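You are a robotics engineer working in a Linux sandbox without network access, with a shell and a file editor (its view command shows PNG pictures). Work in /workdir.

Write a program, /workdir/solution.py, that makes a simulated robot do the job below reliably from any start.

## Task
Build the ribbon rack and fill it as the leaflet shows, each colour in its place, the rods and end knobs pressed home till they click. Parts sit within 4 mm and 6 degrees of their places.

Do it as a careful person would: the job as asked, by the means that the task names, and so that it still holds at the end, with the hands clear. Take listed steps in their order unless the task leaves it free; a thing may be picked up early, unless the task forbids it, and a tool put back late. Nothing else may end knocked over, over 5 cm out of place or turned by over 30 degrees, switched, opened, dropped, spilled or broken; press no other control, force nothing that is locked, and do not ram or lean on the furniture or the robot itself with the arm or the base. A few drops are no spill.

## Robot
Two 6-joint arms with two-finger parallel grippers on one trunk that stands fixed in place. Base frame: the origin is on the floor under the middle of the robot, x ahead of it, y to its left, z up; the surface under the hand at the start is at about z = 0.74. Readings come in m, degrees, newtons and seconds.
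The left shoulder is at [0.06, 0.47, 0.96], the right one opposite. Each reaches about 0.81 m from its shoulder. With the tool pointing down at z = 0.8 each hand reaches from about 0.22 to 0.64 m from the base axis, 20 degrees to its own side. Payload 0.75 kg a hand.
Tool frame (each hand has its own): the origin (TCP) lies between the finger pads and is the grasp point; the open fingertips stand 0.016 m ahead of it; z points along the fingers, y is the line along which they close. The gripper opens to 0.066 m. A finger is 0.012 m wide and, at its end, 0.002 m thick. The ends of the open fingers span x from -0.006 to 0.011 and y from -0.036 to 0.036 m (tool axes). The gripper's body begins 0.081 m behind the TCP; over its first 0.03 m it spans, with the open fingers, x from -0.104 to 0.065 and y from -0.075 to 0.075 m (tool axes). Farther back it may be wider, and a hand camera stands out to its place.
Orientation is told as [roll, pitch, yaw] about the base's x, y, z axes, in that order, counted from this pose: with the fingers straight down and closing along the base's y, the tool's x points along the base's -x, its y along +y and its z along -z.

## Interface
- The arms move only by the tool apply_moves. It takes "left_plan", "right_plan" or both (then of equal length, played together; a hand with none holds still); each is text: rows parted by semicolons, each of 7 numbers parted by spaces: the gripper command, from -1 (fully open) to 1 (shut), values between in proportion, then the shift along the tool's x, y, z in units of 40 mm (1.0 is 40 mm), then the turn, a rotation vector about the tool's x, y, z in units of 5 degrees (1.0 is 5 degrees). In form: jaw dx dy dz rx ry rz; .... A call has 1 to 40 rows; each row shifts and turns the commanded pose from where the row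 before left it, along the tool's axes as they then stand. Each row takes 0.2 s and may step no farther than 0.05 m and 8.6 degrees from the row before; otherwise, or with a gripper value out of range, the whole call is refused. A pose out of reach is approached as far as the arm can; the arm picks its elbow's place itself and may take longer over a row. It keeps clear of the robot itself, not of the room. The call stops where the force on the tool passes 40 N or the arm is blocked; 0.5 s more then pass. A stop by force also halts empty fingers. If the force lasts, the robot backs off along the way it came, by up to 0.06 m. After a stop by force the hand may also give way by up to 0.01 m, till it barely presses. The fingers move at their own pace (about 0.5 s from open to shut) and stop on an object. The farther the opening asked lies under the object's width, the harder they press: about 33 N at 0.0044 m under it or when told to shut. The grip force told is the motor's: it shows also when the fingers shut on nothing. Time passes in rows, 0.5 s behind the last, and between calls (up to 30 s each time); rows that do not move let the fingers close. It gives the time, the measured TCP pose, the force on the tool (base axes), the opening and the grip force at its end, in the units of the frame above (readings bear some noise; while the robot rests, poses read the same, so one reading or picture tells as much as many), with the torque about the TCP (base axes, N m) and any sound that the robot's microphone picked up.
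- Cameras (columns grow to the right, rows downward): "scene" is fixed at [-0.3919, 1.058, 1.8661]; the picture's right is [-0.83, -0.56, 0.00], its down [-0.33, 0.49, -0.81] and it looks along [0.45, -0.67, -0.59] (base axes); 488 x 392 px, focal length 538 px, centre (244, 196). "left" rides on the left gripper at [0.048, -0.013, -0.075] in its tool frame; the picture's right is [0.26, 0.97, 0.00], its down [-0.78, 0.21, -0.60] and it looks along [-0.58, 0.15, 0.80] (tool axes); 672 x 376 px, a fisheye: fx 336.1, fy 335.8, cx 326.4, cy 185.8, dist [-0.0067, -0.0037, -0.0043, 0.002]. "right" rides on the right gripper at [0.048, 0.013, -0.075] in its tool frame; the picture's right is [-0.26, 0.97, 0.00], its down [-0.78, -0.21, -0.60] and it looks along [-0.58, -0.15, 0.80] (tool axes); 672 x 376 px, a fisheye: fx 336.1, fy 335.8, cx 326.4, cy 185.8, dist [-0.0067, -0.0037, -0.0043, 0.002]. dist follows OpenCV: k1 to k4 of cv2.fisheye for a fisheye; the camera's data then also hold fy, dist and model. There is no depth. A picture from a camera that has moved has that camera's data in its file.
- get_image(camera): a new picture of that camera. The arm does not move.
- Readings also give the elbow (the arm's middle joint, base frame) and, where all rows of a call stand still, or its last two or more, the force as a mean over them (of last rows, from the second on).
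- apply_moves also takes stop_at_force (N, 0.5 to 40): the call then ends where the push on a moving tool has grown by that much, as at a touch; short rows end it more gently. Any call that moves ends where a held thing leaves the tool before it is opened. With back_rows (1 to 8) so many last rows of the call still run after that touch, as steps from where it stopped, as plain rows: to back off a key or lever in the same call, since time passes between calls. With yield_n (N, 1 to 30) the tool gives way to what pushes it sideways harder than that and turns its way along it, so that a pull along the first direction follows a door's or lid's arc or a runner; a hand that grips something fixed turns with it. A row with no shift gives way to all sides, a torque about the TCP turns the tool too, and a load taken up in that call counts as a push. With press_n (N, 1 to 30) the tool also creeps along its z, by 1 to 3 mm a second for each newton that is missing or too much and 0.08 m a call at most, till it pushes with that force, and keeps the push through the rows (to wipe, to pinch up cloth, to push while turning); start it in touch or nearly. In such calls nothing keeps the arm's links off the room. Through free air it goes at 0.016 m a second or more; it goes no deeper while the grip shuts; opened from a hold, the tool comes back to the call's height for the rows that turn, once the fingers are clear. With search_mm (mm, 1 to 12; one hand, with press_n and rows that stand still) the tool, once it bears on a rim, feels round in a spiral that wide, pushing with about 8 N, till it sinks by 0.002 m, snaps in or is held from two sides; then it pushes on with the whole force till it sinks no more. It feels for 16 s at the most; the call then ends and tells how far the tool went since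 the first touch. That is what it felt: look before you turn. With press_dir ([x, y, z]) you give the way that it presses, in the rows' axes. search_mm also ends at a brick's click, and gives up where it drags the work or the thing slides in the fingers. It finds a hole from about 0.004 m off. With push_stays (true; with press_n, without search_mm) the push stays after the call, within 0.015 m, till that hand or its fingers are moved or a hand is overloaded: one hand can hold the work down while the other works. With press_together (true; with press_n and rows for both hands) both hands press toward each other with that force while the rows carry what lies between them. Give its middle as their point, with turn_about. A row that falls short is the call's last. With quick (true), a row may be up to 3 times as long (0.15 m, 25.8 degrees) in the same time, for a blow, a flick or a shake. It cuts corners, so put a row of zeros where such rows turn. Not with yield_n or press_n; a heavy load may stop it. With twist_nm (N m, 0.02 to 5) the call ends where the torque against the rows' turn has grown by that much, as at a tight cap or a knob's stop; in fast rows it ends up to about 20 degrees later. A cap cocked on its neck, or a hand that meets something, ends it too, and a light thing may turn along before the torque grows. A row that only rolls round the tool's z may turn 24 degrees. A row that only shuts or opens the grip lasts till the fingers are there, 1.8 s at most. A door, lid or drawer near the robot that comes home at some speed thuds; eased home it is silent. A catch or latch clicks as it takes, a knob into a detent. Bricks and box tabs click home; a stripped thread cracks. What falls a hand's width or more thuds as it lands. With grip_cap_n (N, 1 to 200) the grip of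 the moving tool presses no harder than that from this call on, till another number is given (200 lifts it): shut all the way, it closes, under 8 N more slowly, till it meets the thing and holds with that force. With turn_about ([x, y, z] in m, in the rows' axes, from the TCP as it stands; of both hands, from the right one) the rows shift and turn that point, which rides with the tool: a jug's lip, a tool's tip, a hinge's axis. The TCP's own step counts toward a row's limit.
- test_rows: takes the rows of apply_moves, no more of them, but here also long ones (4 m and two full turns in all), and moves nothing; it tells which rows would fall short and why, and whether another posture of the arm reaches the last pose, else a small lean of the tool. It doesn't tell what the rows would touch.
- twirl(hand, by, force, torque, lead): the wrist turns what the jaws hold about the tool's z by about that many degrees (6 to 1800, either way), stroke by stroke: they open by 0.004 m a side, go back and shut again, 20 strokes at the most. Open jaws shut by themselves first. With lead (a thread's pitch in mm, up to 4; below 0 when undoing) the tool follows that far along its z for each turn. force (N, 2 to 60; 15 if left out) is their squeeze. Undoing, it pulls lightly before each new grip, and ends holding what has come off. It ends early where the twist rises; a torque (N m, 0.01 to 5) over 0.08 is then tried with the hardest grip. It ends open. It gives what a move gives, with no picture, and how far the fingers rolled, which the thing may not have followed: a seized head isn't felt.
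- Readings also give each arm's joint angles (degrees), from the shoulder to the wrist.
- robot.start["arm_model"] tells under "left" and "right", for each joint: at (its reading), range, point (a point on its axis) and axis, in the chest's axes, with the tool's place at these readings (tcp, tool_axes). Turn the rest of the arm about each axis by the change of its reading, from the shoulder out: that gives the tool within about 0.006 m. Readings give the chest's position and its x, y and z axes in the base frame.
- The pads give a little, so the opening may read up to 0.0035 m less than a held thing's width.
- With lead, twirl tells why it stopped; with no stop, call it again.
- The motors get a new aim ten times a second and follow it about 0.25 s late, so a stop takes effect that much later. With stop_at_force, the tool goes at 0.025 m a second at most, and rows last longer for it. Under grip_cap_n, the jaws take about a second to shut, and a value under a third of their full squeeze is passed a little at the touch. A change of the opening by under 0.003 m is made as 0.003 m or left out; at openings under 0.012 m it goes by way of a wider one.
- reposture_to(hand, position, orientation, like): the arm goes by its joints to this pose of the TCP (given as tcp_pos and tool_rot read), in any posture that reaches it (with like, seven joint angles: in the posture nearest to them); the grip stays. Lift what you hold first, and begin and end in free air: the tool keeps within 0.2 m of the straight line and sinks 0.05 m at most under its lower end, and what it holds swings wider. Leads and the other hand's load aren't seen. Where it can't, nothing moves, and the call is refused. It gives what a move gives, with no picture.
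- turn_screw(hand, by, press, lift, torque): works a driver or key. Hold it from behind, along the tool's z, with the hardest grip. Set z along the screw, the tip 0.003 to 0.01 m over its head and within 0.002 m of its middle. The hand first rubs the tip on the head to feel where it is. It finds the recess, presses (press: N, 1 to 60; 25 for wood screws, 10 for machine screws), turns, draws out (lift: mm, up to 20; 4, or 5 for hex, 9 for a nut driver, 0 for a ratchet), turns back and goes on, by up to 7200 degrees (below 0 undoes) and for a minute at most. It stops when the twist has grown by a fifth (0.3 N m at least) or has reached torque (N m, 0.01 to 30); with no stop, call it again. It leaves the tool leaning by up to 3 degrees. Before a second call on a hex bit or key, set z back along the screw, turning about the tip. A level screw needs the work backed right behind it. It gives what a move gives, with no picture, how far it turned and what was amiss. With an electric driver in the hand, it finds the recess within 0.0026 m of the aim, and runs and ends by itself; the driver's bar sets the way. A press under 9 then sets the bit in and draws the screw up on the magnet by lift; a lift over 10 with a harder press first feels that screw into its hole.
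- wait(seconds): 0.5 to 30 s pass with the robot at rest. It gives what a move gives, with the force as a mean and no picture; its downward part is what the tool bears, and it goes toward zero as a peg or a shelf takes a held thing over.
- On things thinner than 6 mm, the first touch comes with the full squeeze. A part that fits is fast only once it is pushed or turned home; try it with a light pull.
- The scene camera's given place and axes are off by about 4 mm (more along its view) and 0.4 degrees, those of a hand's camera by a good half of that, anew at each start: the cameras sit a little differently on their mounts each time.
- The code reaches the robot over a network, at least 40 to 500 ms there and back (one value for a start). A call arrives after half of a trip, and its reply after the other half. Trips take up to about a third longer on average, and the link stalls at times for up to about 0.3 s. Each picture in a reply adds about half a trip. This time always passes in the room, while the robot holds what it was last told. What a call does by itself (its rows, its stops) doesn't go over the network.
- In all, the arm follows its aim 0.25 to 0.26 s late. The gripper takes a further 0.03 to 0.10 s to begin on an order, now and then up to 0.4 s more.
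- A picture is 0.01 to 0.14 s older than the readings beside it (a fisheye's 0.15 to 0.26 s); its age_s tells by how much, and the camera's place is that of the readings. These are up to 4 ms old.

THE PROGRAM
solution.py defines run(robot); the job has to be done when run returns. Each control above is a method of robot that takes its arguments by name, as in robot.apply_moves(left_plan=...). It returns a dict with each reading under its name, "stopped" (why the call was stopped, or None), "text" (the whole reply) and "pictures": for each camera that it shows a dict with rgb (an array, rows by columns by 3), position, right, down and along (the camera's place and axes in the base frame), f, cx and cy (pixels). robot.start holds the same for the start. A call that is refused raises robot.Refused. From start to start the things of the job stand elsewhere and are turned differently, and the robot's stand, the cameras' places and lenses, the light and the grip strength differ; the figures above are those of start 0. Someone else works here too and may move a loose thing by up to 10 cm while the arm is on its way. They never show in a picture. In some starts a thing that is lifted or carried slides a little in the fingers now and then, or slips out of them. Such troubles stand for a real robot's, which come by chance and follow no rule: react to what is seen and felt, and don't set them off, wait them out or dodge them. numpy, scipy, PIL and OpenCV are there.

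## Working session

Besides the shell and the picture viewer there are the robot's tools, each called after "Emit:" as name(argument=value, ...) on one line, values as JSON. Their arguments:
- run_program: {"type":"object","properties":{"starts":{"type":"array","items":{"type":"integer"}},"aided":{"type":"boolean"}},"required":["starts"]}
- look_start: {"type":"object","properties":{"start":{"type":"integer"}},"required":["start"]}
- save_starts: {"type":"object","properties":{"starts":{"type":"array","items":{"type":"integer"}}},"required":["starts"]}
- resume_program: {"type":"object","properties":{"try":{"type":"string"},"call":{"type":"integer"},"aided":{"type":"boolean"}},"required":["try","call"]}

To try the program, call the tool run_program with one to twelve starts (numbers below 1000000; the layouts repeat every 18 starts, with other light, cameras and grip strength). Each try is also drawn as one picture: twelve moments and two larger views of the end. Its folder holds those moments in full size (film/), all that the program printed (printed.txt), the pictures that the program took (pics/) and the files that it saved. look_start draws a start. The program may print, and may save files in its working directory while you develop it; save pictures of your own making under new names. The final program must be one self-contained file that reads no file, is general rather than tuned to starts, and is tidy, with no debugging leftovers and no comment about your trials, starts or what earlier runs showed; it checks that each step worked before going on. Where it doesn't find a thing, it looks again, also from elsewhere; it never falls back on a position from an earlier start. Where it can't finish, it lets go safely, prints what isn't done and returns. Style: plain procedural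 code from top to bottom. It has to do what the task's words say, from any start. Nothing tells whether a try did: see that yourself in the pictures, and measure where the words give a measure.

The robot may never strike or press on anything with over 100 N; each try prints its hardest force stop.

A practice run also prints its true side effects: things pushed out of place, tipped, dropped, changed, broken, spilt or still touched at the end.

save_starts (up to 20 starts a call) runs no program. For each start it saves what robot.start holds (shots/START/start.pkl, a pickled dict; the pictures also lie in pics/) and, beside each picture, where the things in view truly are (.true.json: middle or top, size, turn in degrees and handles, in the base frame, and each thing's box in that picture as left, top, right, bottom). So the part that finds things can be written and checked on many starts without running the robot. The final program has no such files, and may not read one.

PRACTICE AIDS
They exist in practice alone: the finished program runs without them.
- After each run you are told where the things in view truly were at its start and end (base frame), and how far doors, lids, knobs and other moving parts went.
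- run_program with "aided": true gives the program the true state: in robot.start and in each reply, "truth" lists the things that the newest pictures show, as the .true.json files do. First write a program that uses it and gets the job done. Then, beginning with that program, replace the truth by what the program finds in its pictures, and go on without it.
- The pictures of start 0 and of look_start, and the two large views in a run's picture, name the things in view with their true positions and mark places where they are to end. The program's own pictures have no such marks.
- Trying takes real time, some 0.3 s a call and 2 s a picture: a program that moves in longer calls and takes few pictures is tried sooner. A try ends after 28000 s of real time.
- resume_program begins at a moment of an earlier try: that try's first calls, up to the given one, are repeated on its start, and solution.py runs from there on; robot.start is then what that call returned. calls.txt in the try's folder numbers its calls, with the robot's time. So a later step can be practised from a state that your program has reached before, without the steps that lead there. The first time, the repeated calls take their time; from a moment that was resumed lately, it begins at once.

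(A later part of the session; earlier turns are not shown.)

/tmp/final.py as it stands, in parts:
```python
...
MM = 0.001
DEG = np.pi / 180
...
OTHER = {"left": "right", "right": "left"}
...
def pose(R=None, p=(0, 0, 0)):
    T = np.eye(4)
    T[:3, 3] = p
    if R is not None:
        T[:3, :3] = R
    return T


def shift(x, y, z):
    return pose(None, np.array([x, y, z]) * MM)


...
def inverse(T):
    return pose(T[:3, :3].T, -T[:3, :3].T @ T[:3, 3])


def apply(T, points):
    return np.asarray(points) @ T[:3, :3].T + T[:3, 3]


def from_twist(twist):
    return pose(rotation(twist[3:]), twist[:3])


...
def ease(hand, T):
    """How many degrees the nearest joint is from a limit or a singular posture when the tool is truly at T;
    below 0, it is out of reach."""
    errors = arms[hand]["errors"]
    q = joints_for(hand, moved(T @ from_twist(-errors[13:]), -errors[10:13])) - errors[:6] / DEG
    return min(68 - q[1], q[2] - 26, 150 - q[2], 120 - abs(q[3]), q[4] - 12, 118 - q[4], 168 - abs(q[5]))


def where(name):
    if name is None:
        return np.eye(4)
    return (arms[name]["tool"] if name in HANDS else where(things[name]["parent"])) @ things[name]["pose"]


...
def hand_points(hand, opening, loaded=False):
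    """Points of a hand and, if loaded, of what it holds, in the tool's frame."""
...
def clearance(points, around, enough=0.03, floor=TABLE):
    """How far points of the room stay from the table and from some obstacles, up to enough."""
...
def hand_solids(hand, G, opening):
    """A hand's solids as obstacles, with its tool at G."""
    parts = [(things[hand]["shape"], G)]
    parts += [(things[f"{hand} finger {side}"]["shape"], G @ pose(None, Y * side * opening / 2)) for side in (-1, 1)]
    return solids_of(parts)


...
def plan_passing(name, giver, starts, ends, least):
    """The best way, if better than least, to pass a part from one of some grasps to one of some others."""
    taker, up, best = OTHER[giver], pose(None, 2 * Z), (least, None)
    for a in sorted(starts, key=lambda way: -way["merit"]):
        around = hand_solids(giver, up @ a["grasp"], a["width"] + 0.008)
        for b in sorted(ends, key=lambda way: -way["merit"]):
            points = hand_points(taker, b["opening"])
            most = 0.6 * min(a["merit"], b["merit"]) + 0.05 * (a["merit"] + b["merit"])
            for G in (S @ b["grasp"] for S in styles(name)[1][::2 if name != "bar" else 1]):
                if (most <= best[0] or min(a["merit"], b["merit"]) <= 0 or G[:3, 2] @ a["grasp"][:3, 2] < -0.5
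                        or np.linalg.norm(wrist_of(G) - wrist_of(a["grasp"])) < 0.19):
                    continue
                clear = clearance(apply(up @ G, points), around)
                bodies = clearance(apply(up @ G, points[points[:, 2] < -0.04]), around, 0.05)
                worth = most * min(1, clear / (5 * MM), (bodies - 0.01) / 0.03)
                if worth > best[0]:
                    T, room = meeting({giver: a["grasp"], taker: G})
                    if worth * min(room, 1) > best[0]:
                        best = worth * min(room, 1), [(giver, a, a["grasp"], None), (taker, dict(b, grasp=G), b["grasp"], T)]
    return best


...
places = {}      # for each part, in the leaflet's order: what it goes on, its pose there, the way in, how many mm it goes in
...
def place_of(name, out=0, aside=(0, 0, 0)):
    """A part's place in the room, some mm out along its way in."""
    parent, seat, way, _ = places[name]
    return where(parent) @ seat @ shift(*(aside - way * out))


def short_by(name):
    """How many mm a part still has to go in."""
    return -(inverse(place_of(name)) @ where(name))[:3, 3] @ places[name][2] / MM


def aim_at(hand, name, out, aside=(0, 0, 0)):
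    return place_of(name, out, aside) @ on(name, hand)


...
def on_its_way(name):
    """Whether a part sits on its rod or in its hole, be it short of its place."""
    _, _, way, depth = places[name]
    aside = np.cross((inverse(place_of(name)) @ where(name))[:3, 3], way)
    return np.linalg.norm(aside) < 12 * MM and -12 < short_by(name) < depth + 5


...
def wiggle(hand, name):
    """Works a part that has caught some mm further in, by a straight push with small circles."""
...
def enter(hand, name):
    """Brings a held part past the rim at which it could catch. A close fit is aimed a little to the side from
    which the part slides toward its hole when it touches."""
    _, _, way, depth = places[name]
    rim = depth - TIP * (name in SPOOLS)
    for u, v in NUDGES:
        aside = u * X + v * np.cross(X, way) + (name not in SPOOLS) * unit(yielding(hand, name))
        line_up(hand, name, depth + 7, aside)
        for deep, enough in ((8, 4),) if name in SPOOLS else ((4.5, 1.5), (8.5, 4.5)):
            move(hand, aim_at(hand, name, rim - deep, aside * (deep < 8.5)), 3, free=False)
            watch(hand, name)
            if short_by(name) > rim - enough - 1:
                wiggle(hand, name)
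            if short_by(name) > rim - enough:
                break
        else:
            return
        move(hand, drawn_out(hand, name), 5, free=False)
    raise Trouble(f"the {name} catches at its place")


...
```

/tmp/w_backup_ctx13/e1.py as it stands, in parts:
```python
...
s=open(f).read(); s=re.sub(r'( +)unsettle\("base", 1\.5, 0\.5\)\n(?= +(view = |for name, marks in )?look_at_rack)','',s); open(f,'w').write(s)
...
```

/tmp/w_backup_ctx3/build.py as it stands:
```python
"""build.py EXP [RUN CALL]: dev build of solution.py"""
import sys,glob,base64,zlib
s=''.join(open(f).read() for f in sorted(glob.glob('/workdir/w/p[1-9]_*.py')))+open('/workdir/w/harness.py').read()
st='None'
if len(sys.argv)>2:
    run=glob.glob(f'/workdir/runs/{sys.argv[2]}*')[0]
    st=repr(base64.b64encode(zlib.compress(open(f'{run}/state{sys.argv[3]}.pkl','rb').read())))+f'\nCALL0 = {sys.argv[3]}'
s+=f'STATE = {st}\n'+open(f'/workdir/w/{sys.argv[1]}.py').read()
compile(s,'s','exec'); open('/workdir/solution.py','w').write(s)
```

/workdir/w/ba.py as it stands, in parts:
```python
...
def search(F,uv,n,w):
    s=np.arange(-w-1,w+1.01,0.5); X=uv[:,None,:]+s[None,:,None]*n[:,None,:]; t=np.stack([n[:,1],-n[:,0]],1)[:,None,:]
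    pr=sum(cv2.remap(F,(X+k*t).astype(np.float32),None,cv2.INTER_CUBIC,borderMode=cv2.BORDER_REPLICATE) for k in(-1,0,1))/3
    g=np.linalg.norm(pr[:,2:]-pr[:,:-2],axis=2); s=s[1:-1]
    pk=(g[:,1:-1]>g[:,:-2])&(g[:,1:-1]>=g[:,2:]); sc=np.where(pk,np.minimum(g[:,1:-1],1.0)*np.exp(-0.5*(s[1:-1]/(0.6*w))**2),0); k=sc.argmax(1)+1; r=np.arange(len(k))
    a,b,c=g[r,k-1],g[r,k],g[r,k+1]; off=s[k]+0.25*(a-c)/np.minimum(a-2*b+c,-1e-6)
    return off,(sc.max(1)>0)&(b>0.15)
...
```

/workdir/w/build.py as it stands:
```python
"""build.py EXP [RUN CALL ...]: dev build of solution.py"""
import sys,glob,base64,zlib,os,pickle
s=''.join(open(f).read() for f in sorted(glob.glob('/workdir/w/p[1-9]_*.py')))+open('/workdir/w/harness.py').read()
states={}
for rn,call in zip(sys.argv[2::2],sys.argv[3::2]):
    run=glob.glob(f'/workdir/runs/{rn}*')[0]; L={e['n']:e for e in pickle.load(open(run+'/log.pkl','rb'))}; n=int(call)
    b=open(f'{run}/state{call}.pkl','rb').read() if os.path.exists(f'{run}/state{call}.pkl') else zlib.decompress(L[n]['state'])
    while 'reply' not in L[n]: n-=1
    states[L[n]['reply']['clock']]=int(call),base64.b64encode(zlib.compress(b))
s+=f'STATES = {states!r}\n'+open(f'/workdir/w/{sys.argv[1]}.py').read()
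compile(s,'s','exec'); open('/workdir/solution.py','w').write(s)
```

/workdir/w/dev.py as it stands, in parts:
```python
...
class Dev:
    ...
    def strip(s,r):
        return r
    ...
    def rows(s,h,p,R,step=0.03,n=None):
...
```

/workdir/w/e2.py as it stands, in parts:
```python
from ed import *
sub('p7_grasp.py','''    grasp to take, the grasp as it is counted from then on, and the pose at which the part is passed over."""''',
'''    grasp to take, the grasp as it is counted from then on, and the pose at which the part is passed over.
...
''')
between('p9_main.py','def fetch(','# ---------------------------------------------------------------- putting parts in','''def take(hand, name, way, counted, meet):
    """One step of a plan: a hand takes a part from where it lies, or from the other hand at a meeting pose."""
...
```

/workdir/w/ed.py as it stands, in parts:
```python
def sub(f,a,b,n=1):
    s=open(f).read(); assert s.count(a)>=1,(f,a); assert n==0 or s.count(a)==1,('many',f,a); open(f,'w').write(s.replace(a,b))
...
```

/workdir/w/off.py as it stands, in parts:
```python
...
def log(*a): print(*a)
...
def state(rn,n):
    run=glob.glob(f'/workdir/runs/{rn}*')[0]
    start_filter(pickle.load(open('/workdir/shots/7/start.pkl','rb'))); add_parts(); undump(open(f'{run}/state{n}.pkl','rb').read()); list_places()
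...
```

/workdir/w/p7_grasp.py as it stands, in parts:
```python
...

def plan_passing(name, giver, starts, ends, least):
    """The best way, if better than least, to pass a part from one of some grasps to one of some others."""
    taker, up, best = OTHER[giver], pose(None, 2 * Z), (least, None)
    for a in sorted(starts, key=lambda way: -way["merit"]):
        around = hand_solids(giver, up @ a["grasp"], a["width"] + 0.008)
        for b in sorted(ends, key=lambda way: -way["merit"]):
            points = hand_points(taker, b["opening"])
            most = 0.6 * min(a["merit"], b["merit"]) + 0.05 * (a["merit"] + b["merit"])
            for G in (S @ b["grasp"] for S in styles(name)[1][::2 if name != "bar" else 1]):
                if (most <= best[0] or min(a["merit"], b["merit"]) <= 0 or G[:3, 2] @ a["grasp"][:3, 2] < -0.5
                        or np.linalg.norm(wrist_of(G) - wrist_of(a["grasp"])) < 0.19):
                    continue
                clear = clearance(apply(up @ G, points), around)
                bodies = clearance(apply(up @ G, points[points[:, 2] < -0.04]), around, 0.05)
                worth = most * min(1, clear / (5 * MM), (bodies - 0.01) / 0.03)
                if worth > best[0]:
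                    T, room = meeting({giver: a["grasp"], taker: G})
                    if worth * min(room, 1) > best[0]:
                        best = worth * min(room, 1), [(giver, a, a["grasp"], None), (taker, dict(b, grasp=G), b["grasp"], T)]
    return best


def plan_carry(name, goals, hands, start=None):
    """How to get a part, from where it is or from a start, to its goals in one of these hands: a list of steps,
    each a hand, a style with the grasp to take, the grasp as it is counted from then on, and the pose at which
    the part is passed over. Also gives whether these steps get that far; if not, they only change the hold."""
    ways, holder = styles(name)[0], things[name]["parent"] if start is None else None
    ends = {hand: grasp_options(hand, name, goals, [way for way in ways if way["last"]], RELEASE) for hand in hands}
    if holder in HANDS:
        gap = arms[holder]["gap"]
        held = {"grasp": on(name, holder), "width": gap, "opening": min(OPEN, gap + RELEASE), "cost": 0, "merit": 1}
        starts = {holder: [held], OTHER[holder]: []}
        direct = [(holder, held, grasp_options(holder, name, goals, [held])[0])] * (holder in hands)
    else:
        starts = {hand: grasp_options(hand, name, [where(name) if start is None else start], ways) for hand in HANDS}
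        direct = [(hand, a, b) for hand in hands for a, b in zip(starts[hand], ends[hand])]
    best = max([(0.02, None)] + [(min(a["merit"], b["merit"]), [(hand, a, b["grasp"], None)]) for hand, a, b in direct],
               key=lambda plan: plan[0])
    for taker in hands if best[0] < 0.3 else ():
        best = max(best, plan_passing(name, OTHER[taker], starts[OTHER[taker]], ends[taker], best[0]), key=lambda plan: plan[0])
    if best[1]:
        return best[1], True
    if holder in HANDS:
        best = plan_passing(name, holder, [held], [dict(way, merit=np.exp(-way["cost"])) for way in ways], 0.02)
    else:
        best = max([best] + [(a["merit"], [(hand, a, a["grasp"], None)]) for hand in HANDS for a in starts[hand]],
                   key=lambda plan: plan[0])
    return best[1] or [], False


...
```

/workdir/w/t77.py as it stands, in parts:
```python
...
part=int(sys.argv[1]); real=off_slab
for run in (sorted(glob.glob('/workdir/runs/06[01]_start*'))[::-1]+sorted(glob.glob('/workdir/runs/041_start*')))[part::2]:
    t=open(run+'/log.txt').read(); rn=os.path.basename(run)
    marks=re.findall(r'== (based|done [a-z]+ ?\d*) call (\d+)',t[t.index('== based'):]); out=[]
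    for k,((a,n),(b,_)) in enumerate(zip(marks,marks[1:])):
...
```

View /tmp/m.png

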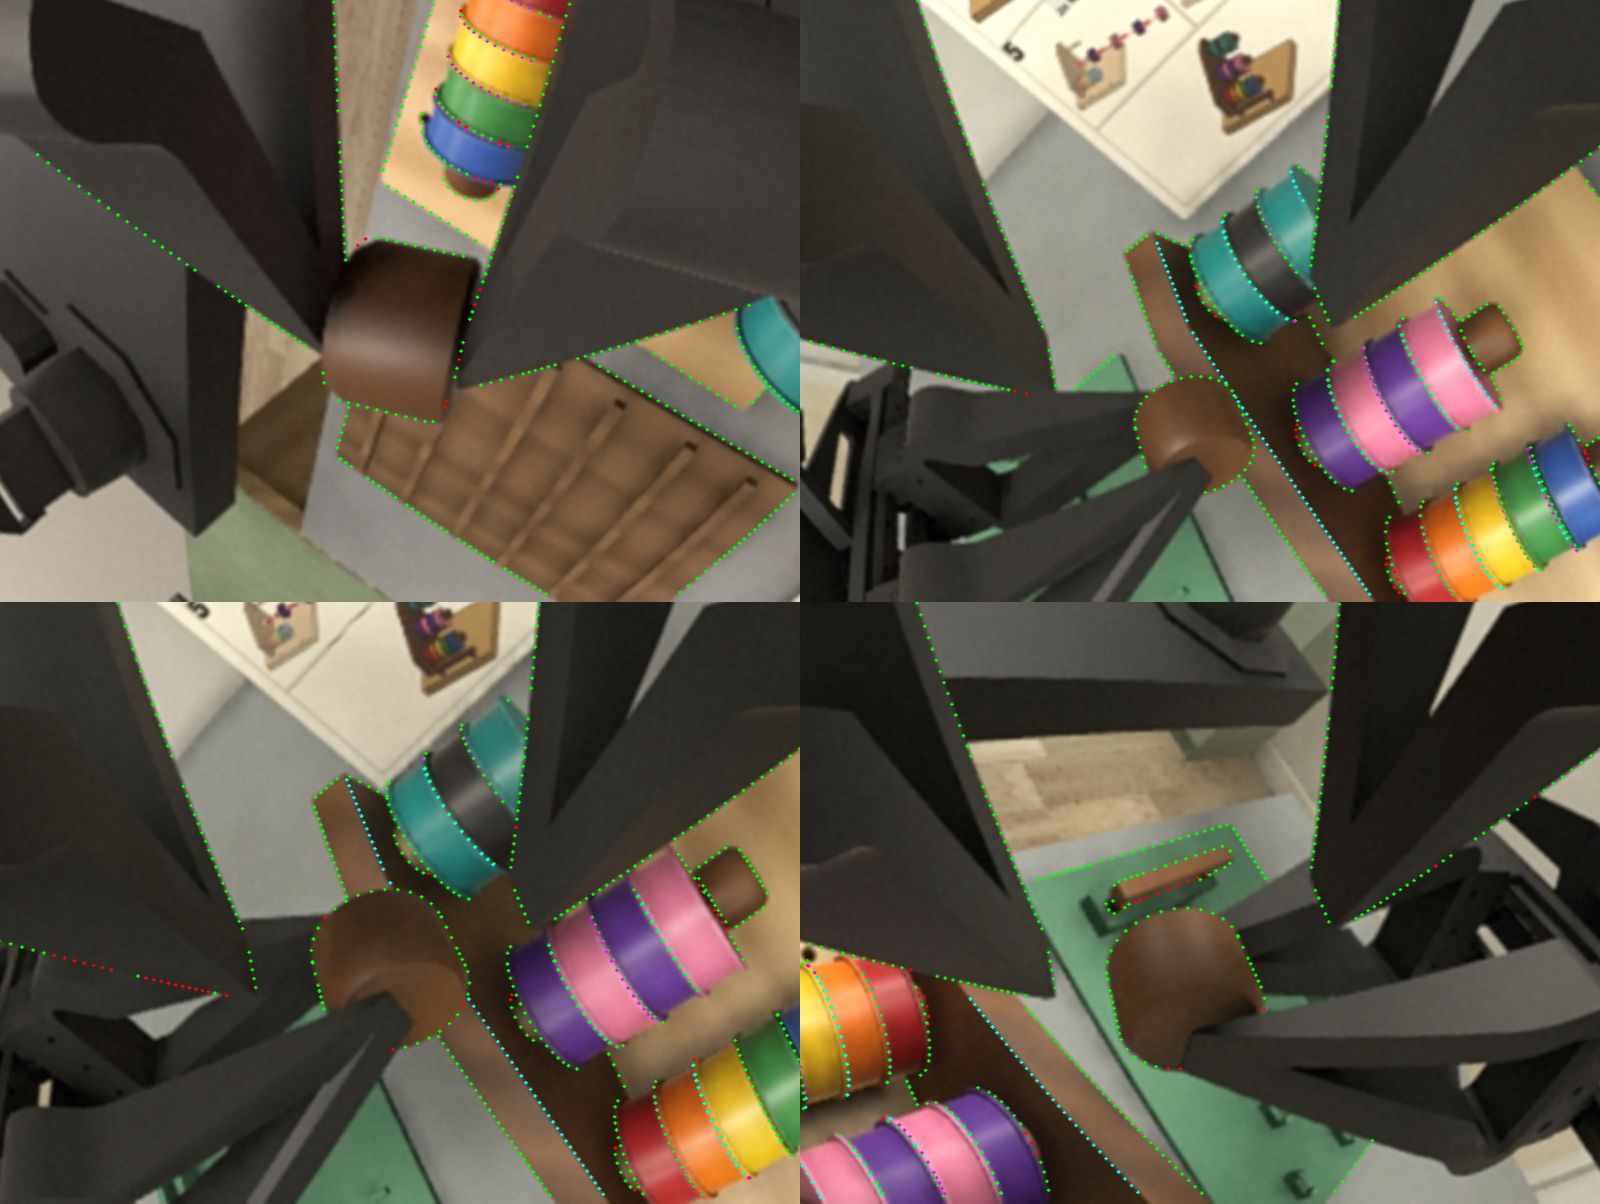

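```bash
cd /workdir/w; cat > t80.py <<'E'
from off import *
import re,collections
state('063_start498',538); up=pose(None,2*Z); rows=collections.defaultdict(list)
def G_of(s): return from_twist(np.array(s.split(),float)*np.r_[[1e-3]*3,[DEG]*3])
for f in sorted(glob.glob('/workdir/runs/06[013]*/log.txt')):
    L=open(f).read().split('\n'); last=None
    for i,l in enumerate(L):
        m=re.match(r'step (\w+) (.*) merit \S+ G \[(.*?)\]',l)
        if not m: continue
        if last and last[1]==m.group(2) and last[0]!=m.group(1) and not any(x.startswith(('==','TROUBLE')) for x in L[last[3]:i]):
            taker=m.group(1); giver=OTHER[taker]; seg=L[i+1:i+14]
            mv=[x for x in seg if re.match(r'  #\d+ %s t'%taker[0],x)]; gv=[x for x in seg if re.match(r'  #\d+ %s t'%giver[0],x)]
            if len(mv)<4: continue
            op=float(re.search(r'gap (\S+)',mv[0]).group(1))*MM; w=float(re.search(r'gap (\S+)',gv[0]).group(1))*MM
            e=np.array(re.search(r'err \[(.*?)\]',mv[2]).group(1).split(),float)
            A,B=G_of(last[2]),G_of(m.group(3)); around=hand_solids(giver,up@A,w); pts=hand_points(taker,op)
            c=[clearance(apply(up@B@shift(0,0,-b),pts),around)/MM for b in (0,6,12,18,24,36)]
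            around=hand_solids(taker,up@B,op-0.017); pts=hand_points(giver,w+0.011)
            d=[clearance(apply(up@A@shift(0,0,-b),pts),around)/MM for b in (0,8,16,24)]
            rows[m.group(2).split()[0],tuple(np.round(c).astype(int)),tuple(np.round(d).astype(int))].append((round(float(np.linalg.norm(e[:3])),1),f.split('/')[3][9:]))
        last=m.group(1),m.group(2),m.group(3),i
for k,v in sorted(rows.items(),key=lambda kv:min(kv[0][1])):
    print(k[0],*k[1],'| out',*k[2],'| n',len(v),sorted(v)[::-1][:3])
E
python3 t80.py | head -50
```

```text
knob 1 2 1 7 12 24 | out 4 4 5 8 | n 15 [(2.9, '487'), (2.2, '506'), (1.8, '450')]
knob 1 2 1 6 12 23 | out 3 3 3 7 | n 9 [(5.4, '498'), (2.5, '502'), (1.2, '501')]
knob 1 2 2 7 13 24 | out 3 3 3 7 | n 9 [(1.4, '460'), (1.3, '487'), (1.2, '501')]
knob 1 2 4 9 15 26 | out 4 5 5 8 | n 10 [(2.2, '503'), (1.6, '557'), (1.2, '467')]
knob 1 2 1 6 12 23 | out 3 3 3 6 | n 7 [(1.7, '460'), (1.4, '455'), (1.2, '463')]
knob 1 2 1 7 12 24 | out 3 4 5 8 | n 3 [(1.4, '507'), (0.9, '506'), (0.6, '469')]
knob 1 2 4 10 16 27 | out 5 5 6 9 | n 1 [(0.3, '480')]
knob 1 2 3 9 15 26 | out 4 5 5 8 | n 3 [(1.4, '539'), (0.8, '485'), (0.6, '521')]
knob 1 2 1 7 12 23 | out 3 3 3 7 | n 1 [(5.5, '498')]
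knob 1 2 4 10 16 27 | out 5 6 7 10 | n 1 [(0.8, '498')]
knob 1 2 2 7 11 22 | out 1 2 2 5 | n 1 [(1.8, '502')]
knob 3 2 2 6 11 22 | out 4 3 4 8 | n 1 [(0.9, '450')]
knob 2 5 6 12 17 28 | out 6 8 10 12 | n 2 [(1.4, '452'), (0.4, '506')]
knob 3 2 2 6 11 22 | out 4 4 4 8 | n 2 [(1.0, '453'), (0.4, '463')]
knob 3 7 10 11 16 22 | out 6 7 9 12 | n 1 [(1.9, '458')]
knob 3 5 10 13 19 30 | out 9 9 9 11 | n 1 [(0.9, '466')]
rod 4 6 10 14 18 26 | out 7 10 12 15 | n 6 [(1.7, '510'), (1.6, '453'), (1.0, '506')]
knob 4 7 10 12 16 25 | out 7 8 11 14 | n 6 [(1.3, '475'), (1.2, '510'), (1.2, '452')]
rod 4 6 10 13 17 26 | out 7 10 12 15 | n 1 [(0.9, '455')]
rod 4 6 10 14 18 26 | out 7 10 13 15 | n 2 [(1.8, '507'), (1.3, '456')]
rod 6 9 13 18 23 30 | out 10 13 15 17 | n 1 [(1.0, '454')]
knob 6 7 8 13 19 30 | out 10 10 9 12 | n 1 [(1.4, '539')]
rod 7 9 13 18 22 30 | out 11 13 16 18 | n 1 [(0.9, '463')]
rod 8 10 12 16 21 30 | out 10 14 18 20 | n 47 [(1.9, '503'), (1.9, '480'), (1.8, '475')]
rod 8 10 11 16 21 30 | out 10 14 18 20 | n 6 [(2.0, '460'), (1.7, '487'), (1.4, '461')]
rod 8 10 11 16 21 30 | out 9 14 18 20 | n 1 [(0.9, '469')]
rod 8 10 12 16 21 30 | out 9 14 18 20 | n 1 [(2.7, '487')]
rod 9 11 13 16 21 30 | out 10 14 17 21 | n 38 [(2.6, '475'), (2.6, '450'), (2.1, '458')]
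knob 9 10 11 13 17 24 | out 4 5 9 16 | n 10 [(1.3, '462'), (1.2, '503'), (1.2, '481')]
rod 9 11 14 16 21 30 | out 10 14 17 21 | n 4 [(1.9, '503'), (1.0, '575'), (0.7, '480')]
knob 9 10 11 13 16 23 | out 3 4 9 16 | n 1 [(1.4, '481')]
knob 10 11 12 14 17 24 | out 5 5 8 16 | n 4 [(1.3, '521'), (0.9, '485'), (0.6, '467')]
knob 10 10 11 13 17 24 | out 4 5 9 16 | n 1 [(0.4, '480')]
knob 10 11 11 12 15 22 | out 5 6 7 14 | n 1 [(0.5, '501')]
knob 10 11 11 12 15 22 | out 5 6 7 15 | n 1 [(1.6, '502')]
knob 11 11 12 14 18 24 | out 5 6 9 16 | n 1 [(0.3, '575')]
knob 12 12 13 14 17 22 | out 5 6 8 16 | n 1 [(1.4, '446')]
knob 12 13 14 15 17 22 | out 6 7 8 16 | n 1 [(0.9, '447')]
knob 12 13 13 14 17 22 | out 6 7 8 16 | n 2 [(1.9, '454'), (0.8, '450')]
knob 12 12 13 15 18 23 | out 5 6 10 18 | n 11 [(2.4, '475'), (1.4, '539'), (1.4, '459')]
knob 12 12 13 15 18 24 | out 5 6 10 17 | n 1 [(1.4, '461')]
knob 13 13 13 14 17 22 | out 6 7 8 16 | n 1 [(1.0, '503')]
bar 22 24 27 29 30 30 | out 18 23 27 30 | n 1 [(1.8, '458')]
bar 29 30 30 30 30 30 | out 29 30 30 30 | n 12 [(1.9, '487'), (1.5, '450'), (1.2, '480')]
bar 30 30 30 30 30 30 | out 29 29 30 30 | n 9 [(1.2, '481'), (1.1, '455'), (1.0, '446')]
bar 30 30 30 30 30 30 | out 30 30 30 30 | n 5 [(2.1, '454'), (1.8, '452'), (1.4, '447')]
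```

```bash
cd /workdir/w; cp p7_grasp.py /tmp/p7_before.py; cat > t81.py <<'E'
from off import *
import re,off
old=off.plan_passing
src=open('p7_grasp.py').read(); src=src[src.index('def plan_passing'):src.index('def plan_carry')]
src=src.replace('''around = hand_solids(giver, up @ a["grasp"], a["width"] + 0.008)''','''around, shut = (hand_solids(giver, up @ a["grasp"], a["width"] + play) for play in (0.008, 0))''')
src=src.replace('''                if worth > best[0]:
                    T, room''','''                if worth > best[0]:
                    worth = min([worth] + [most * (clearance(apply(up @ G @ shift(0, 0, -back), points), shut) + MM) / (5 * MM) for back in (0, 6, 12)])
                if worth > best[0]:
                    T, room''')
exec(src,off.__dict__); new=off.plan_passing
part=int(sys.argv[1]); up=pose(None,2*Z)
for run in (sorted(glob.glob('/workdir/runs/06[01]_start*'))[:18]+['/workdir/runs/063_start498'])[part::2]:
    t=open(run+'/log.txt').read(); rn=os.path.basename(run)
    marks=re.findall(r'== (based|done [a-z]+ ?\d*) call (\d+)',t[t.index('== based'):]); out=[]
    for k,((a,n),(b,_)) in enumerate(zip(marks,marks[1:])):
        if k not in (1,2,3,16,17,18): continue
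        name=b[5:].strip(); state(rn,int(n)); res=[]
        goals=[place_of(name),place_of(name,places[name][3]+35)]
        for off.plan_passing in (old,new):
            t0=time.time(); steps,ready=plan_carry(name,goals,['right'])
            if len(steps)<2: res.append('direct'); continue
            (g,a,A,_),(h,b,_,T)=steps; around=hand_solids(g,up@A,a['width']+0.0014*(a['width']<0.02)); pts=hand_points(h,b['opening'])
            c=min(clearance(apply(up@b['grasp']@shift(0,0,-x),pts),around)/MM for x in (0,6,12,18))
            res.append('w%.0f m%.2f %.2f lean %.0f clr %.1f ease %.0f'%(a['width']/MM,a['merit'],b['merit'],np.arcsin(b['grasp'][1,2])/DEG,c,min(ease(g,T@A),ease(h,T@b['grasp']))))
        if len(set(res))>1 or k>15: print(rn[9:],name,res[0],'->',res[1] if res[1]!=res[0] else '=',flush=True)
E
(timeout 540 python3 t81.py 0 > /tmp/a0.txt 2>&1 &) ; timeout 540 python3 t81.py 1 > /tmp/a1.txt 2>&1; sleep 25; cat /tmp/a0.txt /tmp/a1.txt
```

```text
446 knob 1 w18 m0.64 0.80 lean 20 clr 1.1 ease 31 -> w26 m0.66 0.69 lean 50 clr 2.9 ease 32
446 knob 2 w18 m0.64 0.79 lean 20 clr 1.1 ease 31 -> w18 m0.64 0.49 lean 72 clr 11.7 ease 30
446 knob 3 w18 m0.65 0.47 lean 72 clr 12.3 ease 31 -> =
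450 knob 1 w18 m0.65 0.78 lean 20 clr 1.1 ease 31 -> w26 m0.58 0.67 lean 50 clr 2.9 ease 32
450 knob 2 w18 m0.65 0.84 lean 20 clr 2.4 ease 22 -> w18 m0.65 0.59 lean 62 clr 10.1 ease 23
450 knob 3 w18 m0.52 0.52 lean 72 clr 12.3 ease 31 -> =
453 knob 1 w26 m0.63 0.62 lean 50 clr 3.8 ease 30 -> =
453 knob 2 w18 m0.65 0.84 lean 20 clr 2.4 ease 23 -> w18 m0.65 0.68 lean 50 clr 4.3 ease 22
453 knob 3 w18 m0.65 0.62 lean 62 clr 12.3 ease 24 -> =
455 knob 1 w18 m0.64 0.79 lean 20 clr 1.3 ease 25 -> w18 m0.64 0.68 lean 50 clr 4.3 ease 23
455 knob 2 w18 m0.64 0.80 lean 20 clr 1.2 ease 28 -> w18 m0.64 0.62 lean 62 clr 10.1 ease 25
455 knob 3 w18 m0.61 0.79 lean 20 clr 1.2 ease 30 -> w18 m0.64 0.63 lean 62 clr 10.1 ease 25
458 knob 1 w26 m0.73 0.65 lean 50 clr 3.8 ease 29 -> =
458 knob 2 w18 m0.64 0.80 lean 20 clr 1.1 ease 30 -> w26 m0.69 0.70 lean 50 clr 3.8 ease 29
458 knob 3 w26 m0.71 0.69 lean 50 clr 2.9 ease 30 -> =
460 knob 1 w18 m0.65 0.79 lean 20 clr 1.2 ease 27 -> w26 m0.63 0.70 lean 50 clr 3.8 ease 30
460 knob 2 w18 m0.57 0.80 lean 20 clr 1.2 ease 32 -> w18 m0.65 0.59 lean 62 clr 8.2 ease 25
460 knob 3 w18 m0.63 0.78 lean 20 clr 1.2 ease 32 -> w18 m0.64 0.61 lean 62 clr 10.1 ease 24
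462 knob 1 w18 m0.64 0.79 lean 20 clr 1.3 ease 26 -> w26 m0.57 0.69 lean 50 clr 3.8 ease 32
462 knob 2 w18 m0.65 0.61 lean 62 clr 10.1 ease 26 -> =
462 knob 3 w18 m0.60 0.79 lean 20 clr 1.2 ease 34 -> w18 m0.65 0.63 lean 62 clr 12.3 ease 26
466 knob 1 w18 m0.65 0.72 lean 20 clr 1.2 ease 30 -> w18 m0.65 0.59 lean 50 clr 4.3 ease 21
466 knob 2 w18 m0.65 0.79 lean 20 clr 1.2 ease 30 -> w18 m0.64 0.59 lean 62 clr 10.1 ease 23
466 knob 3 w26 m0.55 0.52 lean 72 clr 3.4 ease 33 -> w26 m0.55 0.62 lean 62 clr 5.6 ease 31
469 knob 1 w18 m0.64 0.78 lean 20 clr 1.1 ease 30 -> w26 m0.67 0.69 lean 50 clr 3.8 ease 29
469 knob 2 w18 m0.50 0.80 lean 20 clr 1.2 ease 31 -> w18 m0.65 0.60 lean 62 clr 10.1 ease 23
469 knob 3 w18 m0.65 0.79 lean 20 clr 1.1 ease 30 -> w18 m0.65 0.62 lean 62 clr 8.2 ease 24
447 knob 1 w18 m0.65 0.79 lean 20 clr 1.2 ease 32 -> w18 m0.65 0.61 lean 62 clr 10.1 ease 25
447 knob 2 w18 m0.63 0.80 lean 20 clr 1.2 ease 32 -> w18 m0.63 0.57 lean 72 clr 12.3 ease 33
447 knob 3 w18 m0.55 0.57 lean 72 clr 12.3 ease 33 -> =
452 knob 1 w26 m0.70 0.70 lean 50 clr 3.8 ease 31 -> =
452 knob 2 w26 m0.73 0.70 lean 50 clr 3.8 ease 31 -> =
452 knob 3 w26 m0.71 0.63 lean 62 clr 2.1 ease 29 -> w26 m0.70 0.69 lean 50 clr 2.9 ease 32
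454 knob 1 w18 m0.65 0.79 lean 20 clr 1.1 ease 31 -> w26 m0.67 0.53 lean 62 clr 5.6 ease 32
454 knob 2 w18 m0.62 0.80 lean 20 clr 1.2 ease 31 -> w18 m0.64 0.61 lean 62 clr 10.1 ease 23
454 knob 3 w18 m0.62 0.52 lean 72 clr 12.3 ease 31 -> =
456 knob 1 w18 m0.64 0.79 lean 20 clr 1.3 ease 25 -> w26 m0.62 0.69 lean 50 clr 3.8 ease 31
456 knob 2 w18 m0.65 0.60 lean 62 clr 10.1 ease 25 -> =
456 knob 3 w18 m0.65 0.79 lean 20 clr 1.1 ease 33 -> w18 m0.65 0.63 lean 62 clr 12.3 ease 24
459 knob 1 w18 m0.65 0.79 lean 20 clr 1.1 ease 34 -> w18 m0.65 0.68 lean 50 clr 4.3 ease 24
459 knob 2 w18 m0.65 0.61 lean 62 clr 12.3 ease 26 -> =
459 knob 3 w18 m0.65 0.63 lean 62 clr 12.3 ease 26 -> =
461 knob 1 w18 m0.65 0.79 lean 20 clr 1.1 ease 35 -> w26 m0.67 0.70 lean 50 clr 3.8 ease 31
461 knob 2 w18 m0.65 0.62 lean 62 clr 12.3 ease 27 -> =
461 knob 3 w18 m0.65 0.62 lean 62 clr 12.3 ease 27 -> =
463 knob 1 w18 m0.65 0.79 lean 20 clr 1.2 ease 27 -> w26 m0.62 0.57 lean 62 clr 5.6 ease 33
463 knob 2 w18 m0.65 0.79 lean 20 clr 1.2 ease 27 -> w18 m0.65 0.60 lean 62 clr 10.1 ease 25
463 knob 3 w18 m0.65 0.76 lean 20 clr 2.4 ease 25 -> w18 m0.65 0.59 lean 62 clr 12.3 ease 25
467 knob 1 w18 m0.64 0.74 lean 20 clr 1.3 ease 27 -> w18 m0.64 0.49 lean 62 clr 12.3 ease 27
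467 knob 2 w18 m0.65 0.62 lean 62 clr 12.3 ease 27 -> =
467 knob 3 w18 m0.61 0.63 lean 62 clr 10.1 ease 27 -> =
475 knob 1 w18 m0.65 0.79 lean 20 clr 1.1 ease 31 -> w18 m0.65 0.68 lean 50 clr 4.3 ease 22
475 knob 2 w18 m0.65 0.62 lean 62 clr 12.3 ease 24 -> =
475 knob 3 w18 m0.64 0.79 lean 20 clr 1.2 ease 28 -> w18 m0.64 0.63 lean 62 clr 12.3 ease 24
```

```bash
cd /workdir/w; cat > t82.py <<'E'
import glob,re,numpy as np,collections,cv2
rows=collections.defaultdict(list)
for f in sorted(glob.glob('/workdir/runs/0[456]*/log.txt')):
    t=open(f).read()
    for m in re.finditer(r'step right (knob \d) merit \S+ G \[(.*?)\](?:(?!step right)[\s\S])*?== held \1[\s\S]*?== done \1',t):
        g=np.array(m.group(2).split(),float); R=cv2.Rodrigues(np.radians(g[3:]))[0]; lean=np.degrees(np.arcsin(R[1,2]))
        s=m.group(0); s=s[s.index('== held'):]
        rows[int(min((20,35,50,62,72),key=lambda x:abs(x-lean)))].append((s.count('lined up'),s.count('wiggled'),s.count('brace'),re.findall(r'TROUBLE knob \d (.*)',s),f.split('/')[3]))
for k,r in sorted(rows.items()):
    print(k,len(r),'lineups>1',sum(x[0]>1 for x in r),'wiggles',sum(x[1]>0 for x in r),'shoves',sum(x[2]>1 for x in r),[(x[4],x[3]) for x in r if x[3]])
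E
python3 t82.py
```

```text
20 101 lineups>1 5 wiggles 46 shoves 24 [('063_start507', ['the knob 1 is not seen in its place']), ('063_start557', ['the knob 1 is not seen in its place'])]
35 1 lineups>1 0 wiggles 0 shoves 0 []
50 18 lineups>1 0 wiggles 3 shoves 5 []
62 52 lineups>1 4 wiggles 11 shoves 18 []
72 11 lineups>1 0 wiggles 3 shoves 6 []
```

```bash
cd /workdir/w; cat > /tmp/e.py <<'E'
from ed import *
sub('p7_grasp.py','''        around = hand_solids(giver, up @ a["grasp"], a["width"] + 0.008)
''','''        around, shut = (hand_solids(giver, up @ a["grasp"], a["width"] + play) for play in (0.008, 0))
''')
sub('p7_grasp.py','''                worth = most * min(1, clear / (5 * MM), (bodies - 0.01) / 0.03)
''','''                worth = most * min(1, clear / (5 * MM), (bodies - 0.01) / 0.03)
                for back in (0, 6, 12) if worth > best[0] else ():
                    clear = clearance(apply(up @ G @ shift(0, 0, -back), points), shut)
                    worth = min(worth, most * (clear + MM) / (5 * MM))
''')
sub('p9_main.py','''def aim_at(''','''def aside_by(name):
    """How many mm a part lies beside its way in."""
    return np.linalg.norm(np.cross((inverse(place_of(name)) @ where(name))[:3, 3], places[name][2])) / MM


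def aim_at(''')
sub('p9_main.py','''    _, _, way, depth = places[name]
    aside = np.cross((inverse(place_of(name)) @ where(name))[:3, 3], way)
    return np.linalg.norm(aside) < 12 * MM and -12 < short_by(name) < depth + 5
''','''    return aside_by(name) < 12 and -12 < short_by(name) < places[name][3] + 5
''')
sub('p9_main.py','''            if short_by(name) > rim - enough - 1:
                wiggle(hand, name)
            if short_by(name) > rim - enough:
''','''            if name == "upright" and aside_by(name) > 2:      # one end stands on the rim: a push would tilt it
                break
            if short_by(name) > rim - enough - 1:
                wiggle(hand, name)
            if short_by(name) > rim - enough:
''')
E
PYTHONPATH=. python3 /tmp/e.py; python3 final.py /tmp/final.py; mkdir -p ../bak/ctx17; cp p[1-9]_*.py ../bak/ctx17/; python3 build.py full
```

```text
unused: ['run'] twice: []
2500 lines; longest 128 over 130: 0
```

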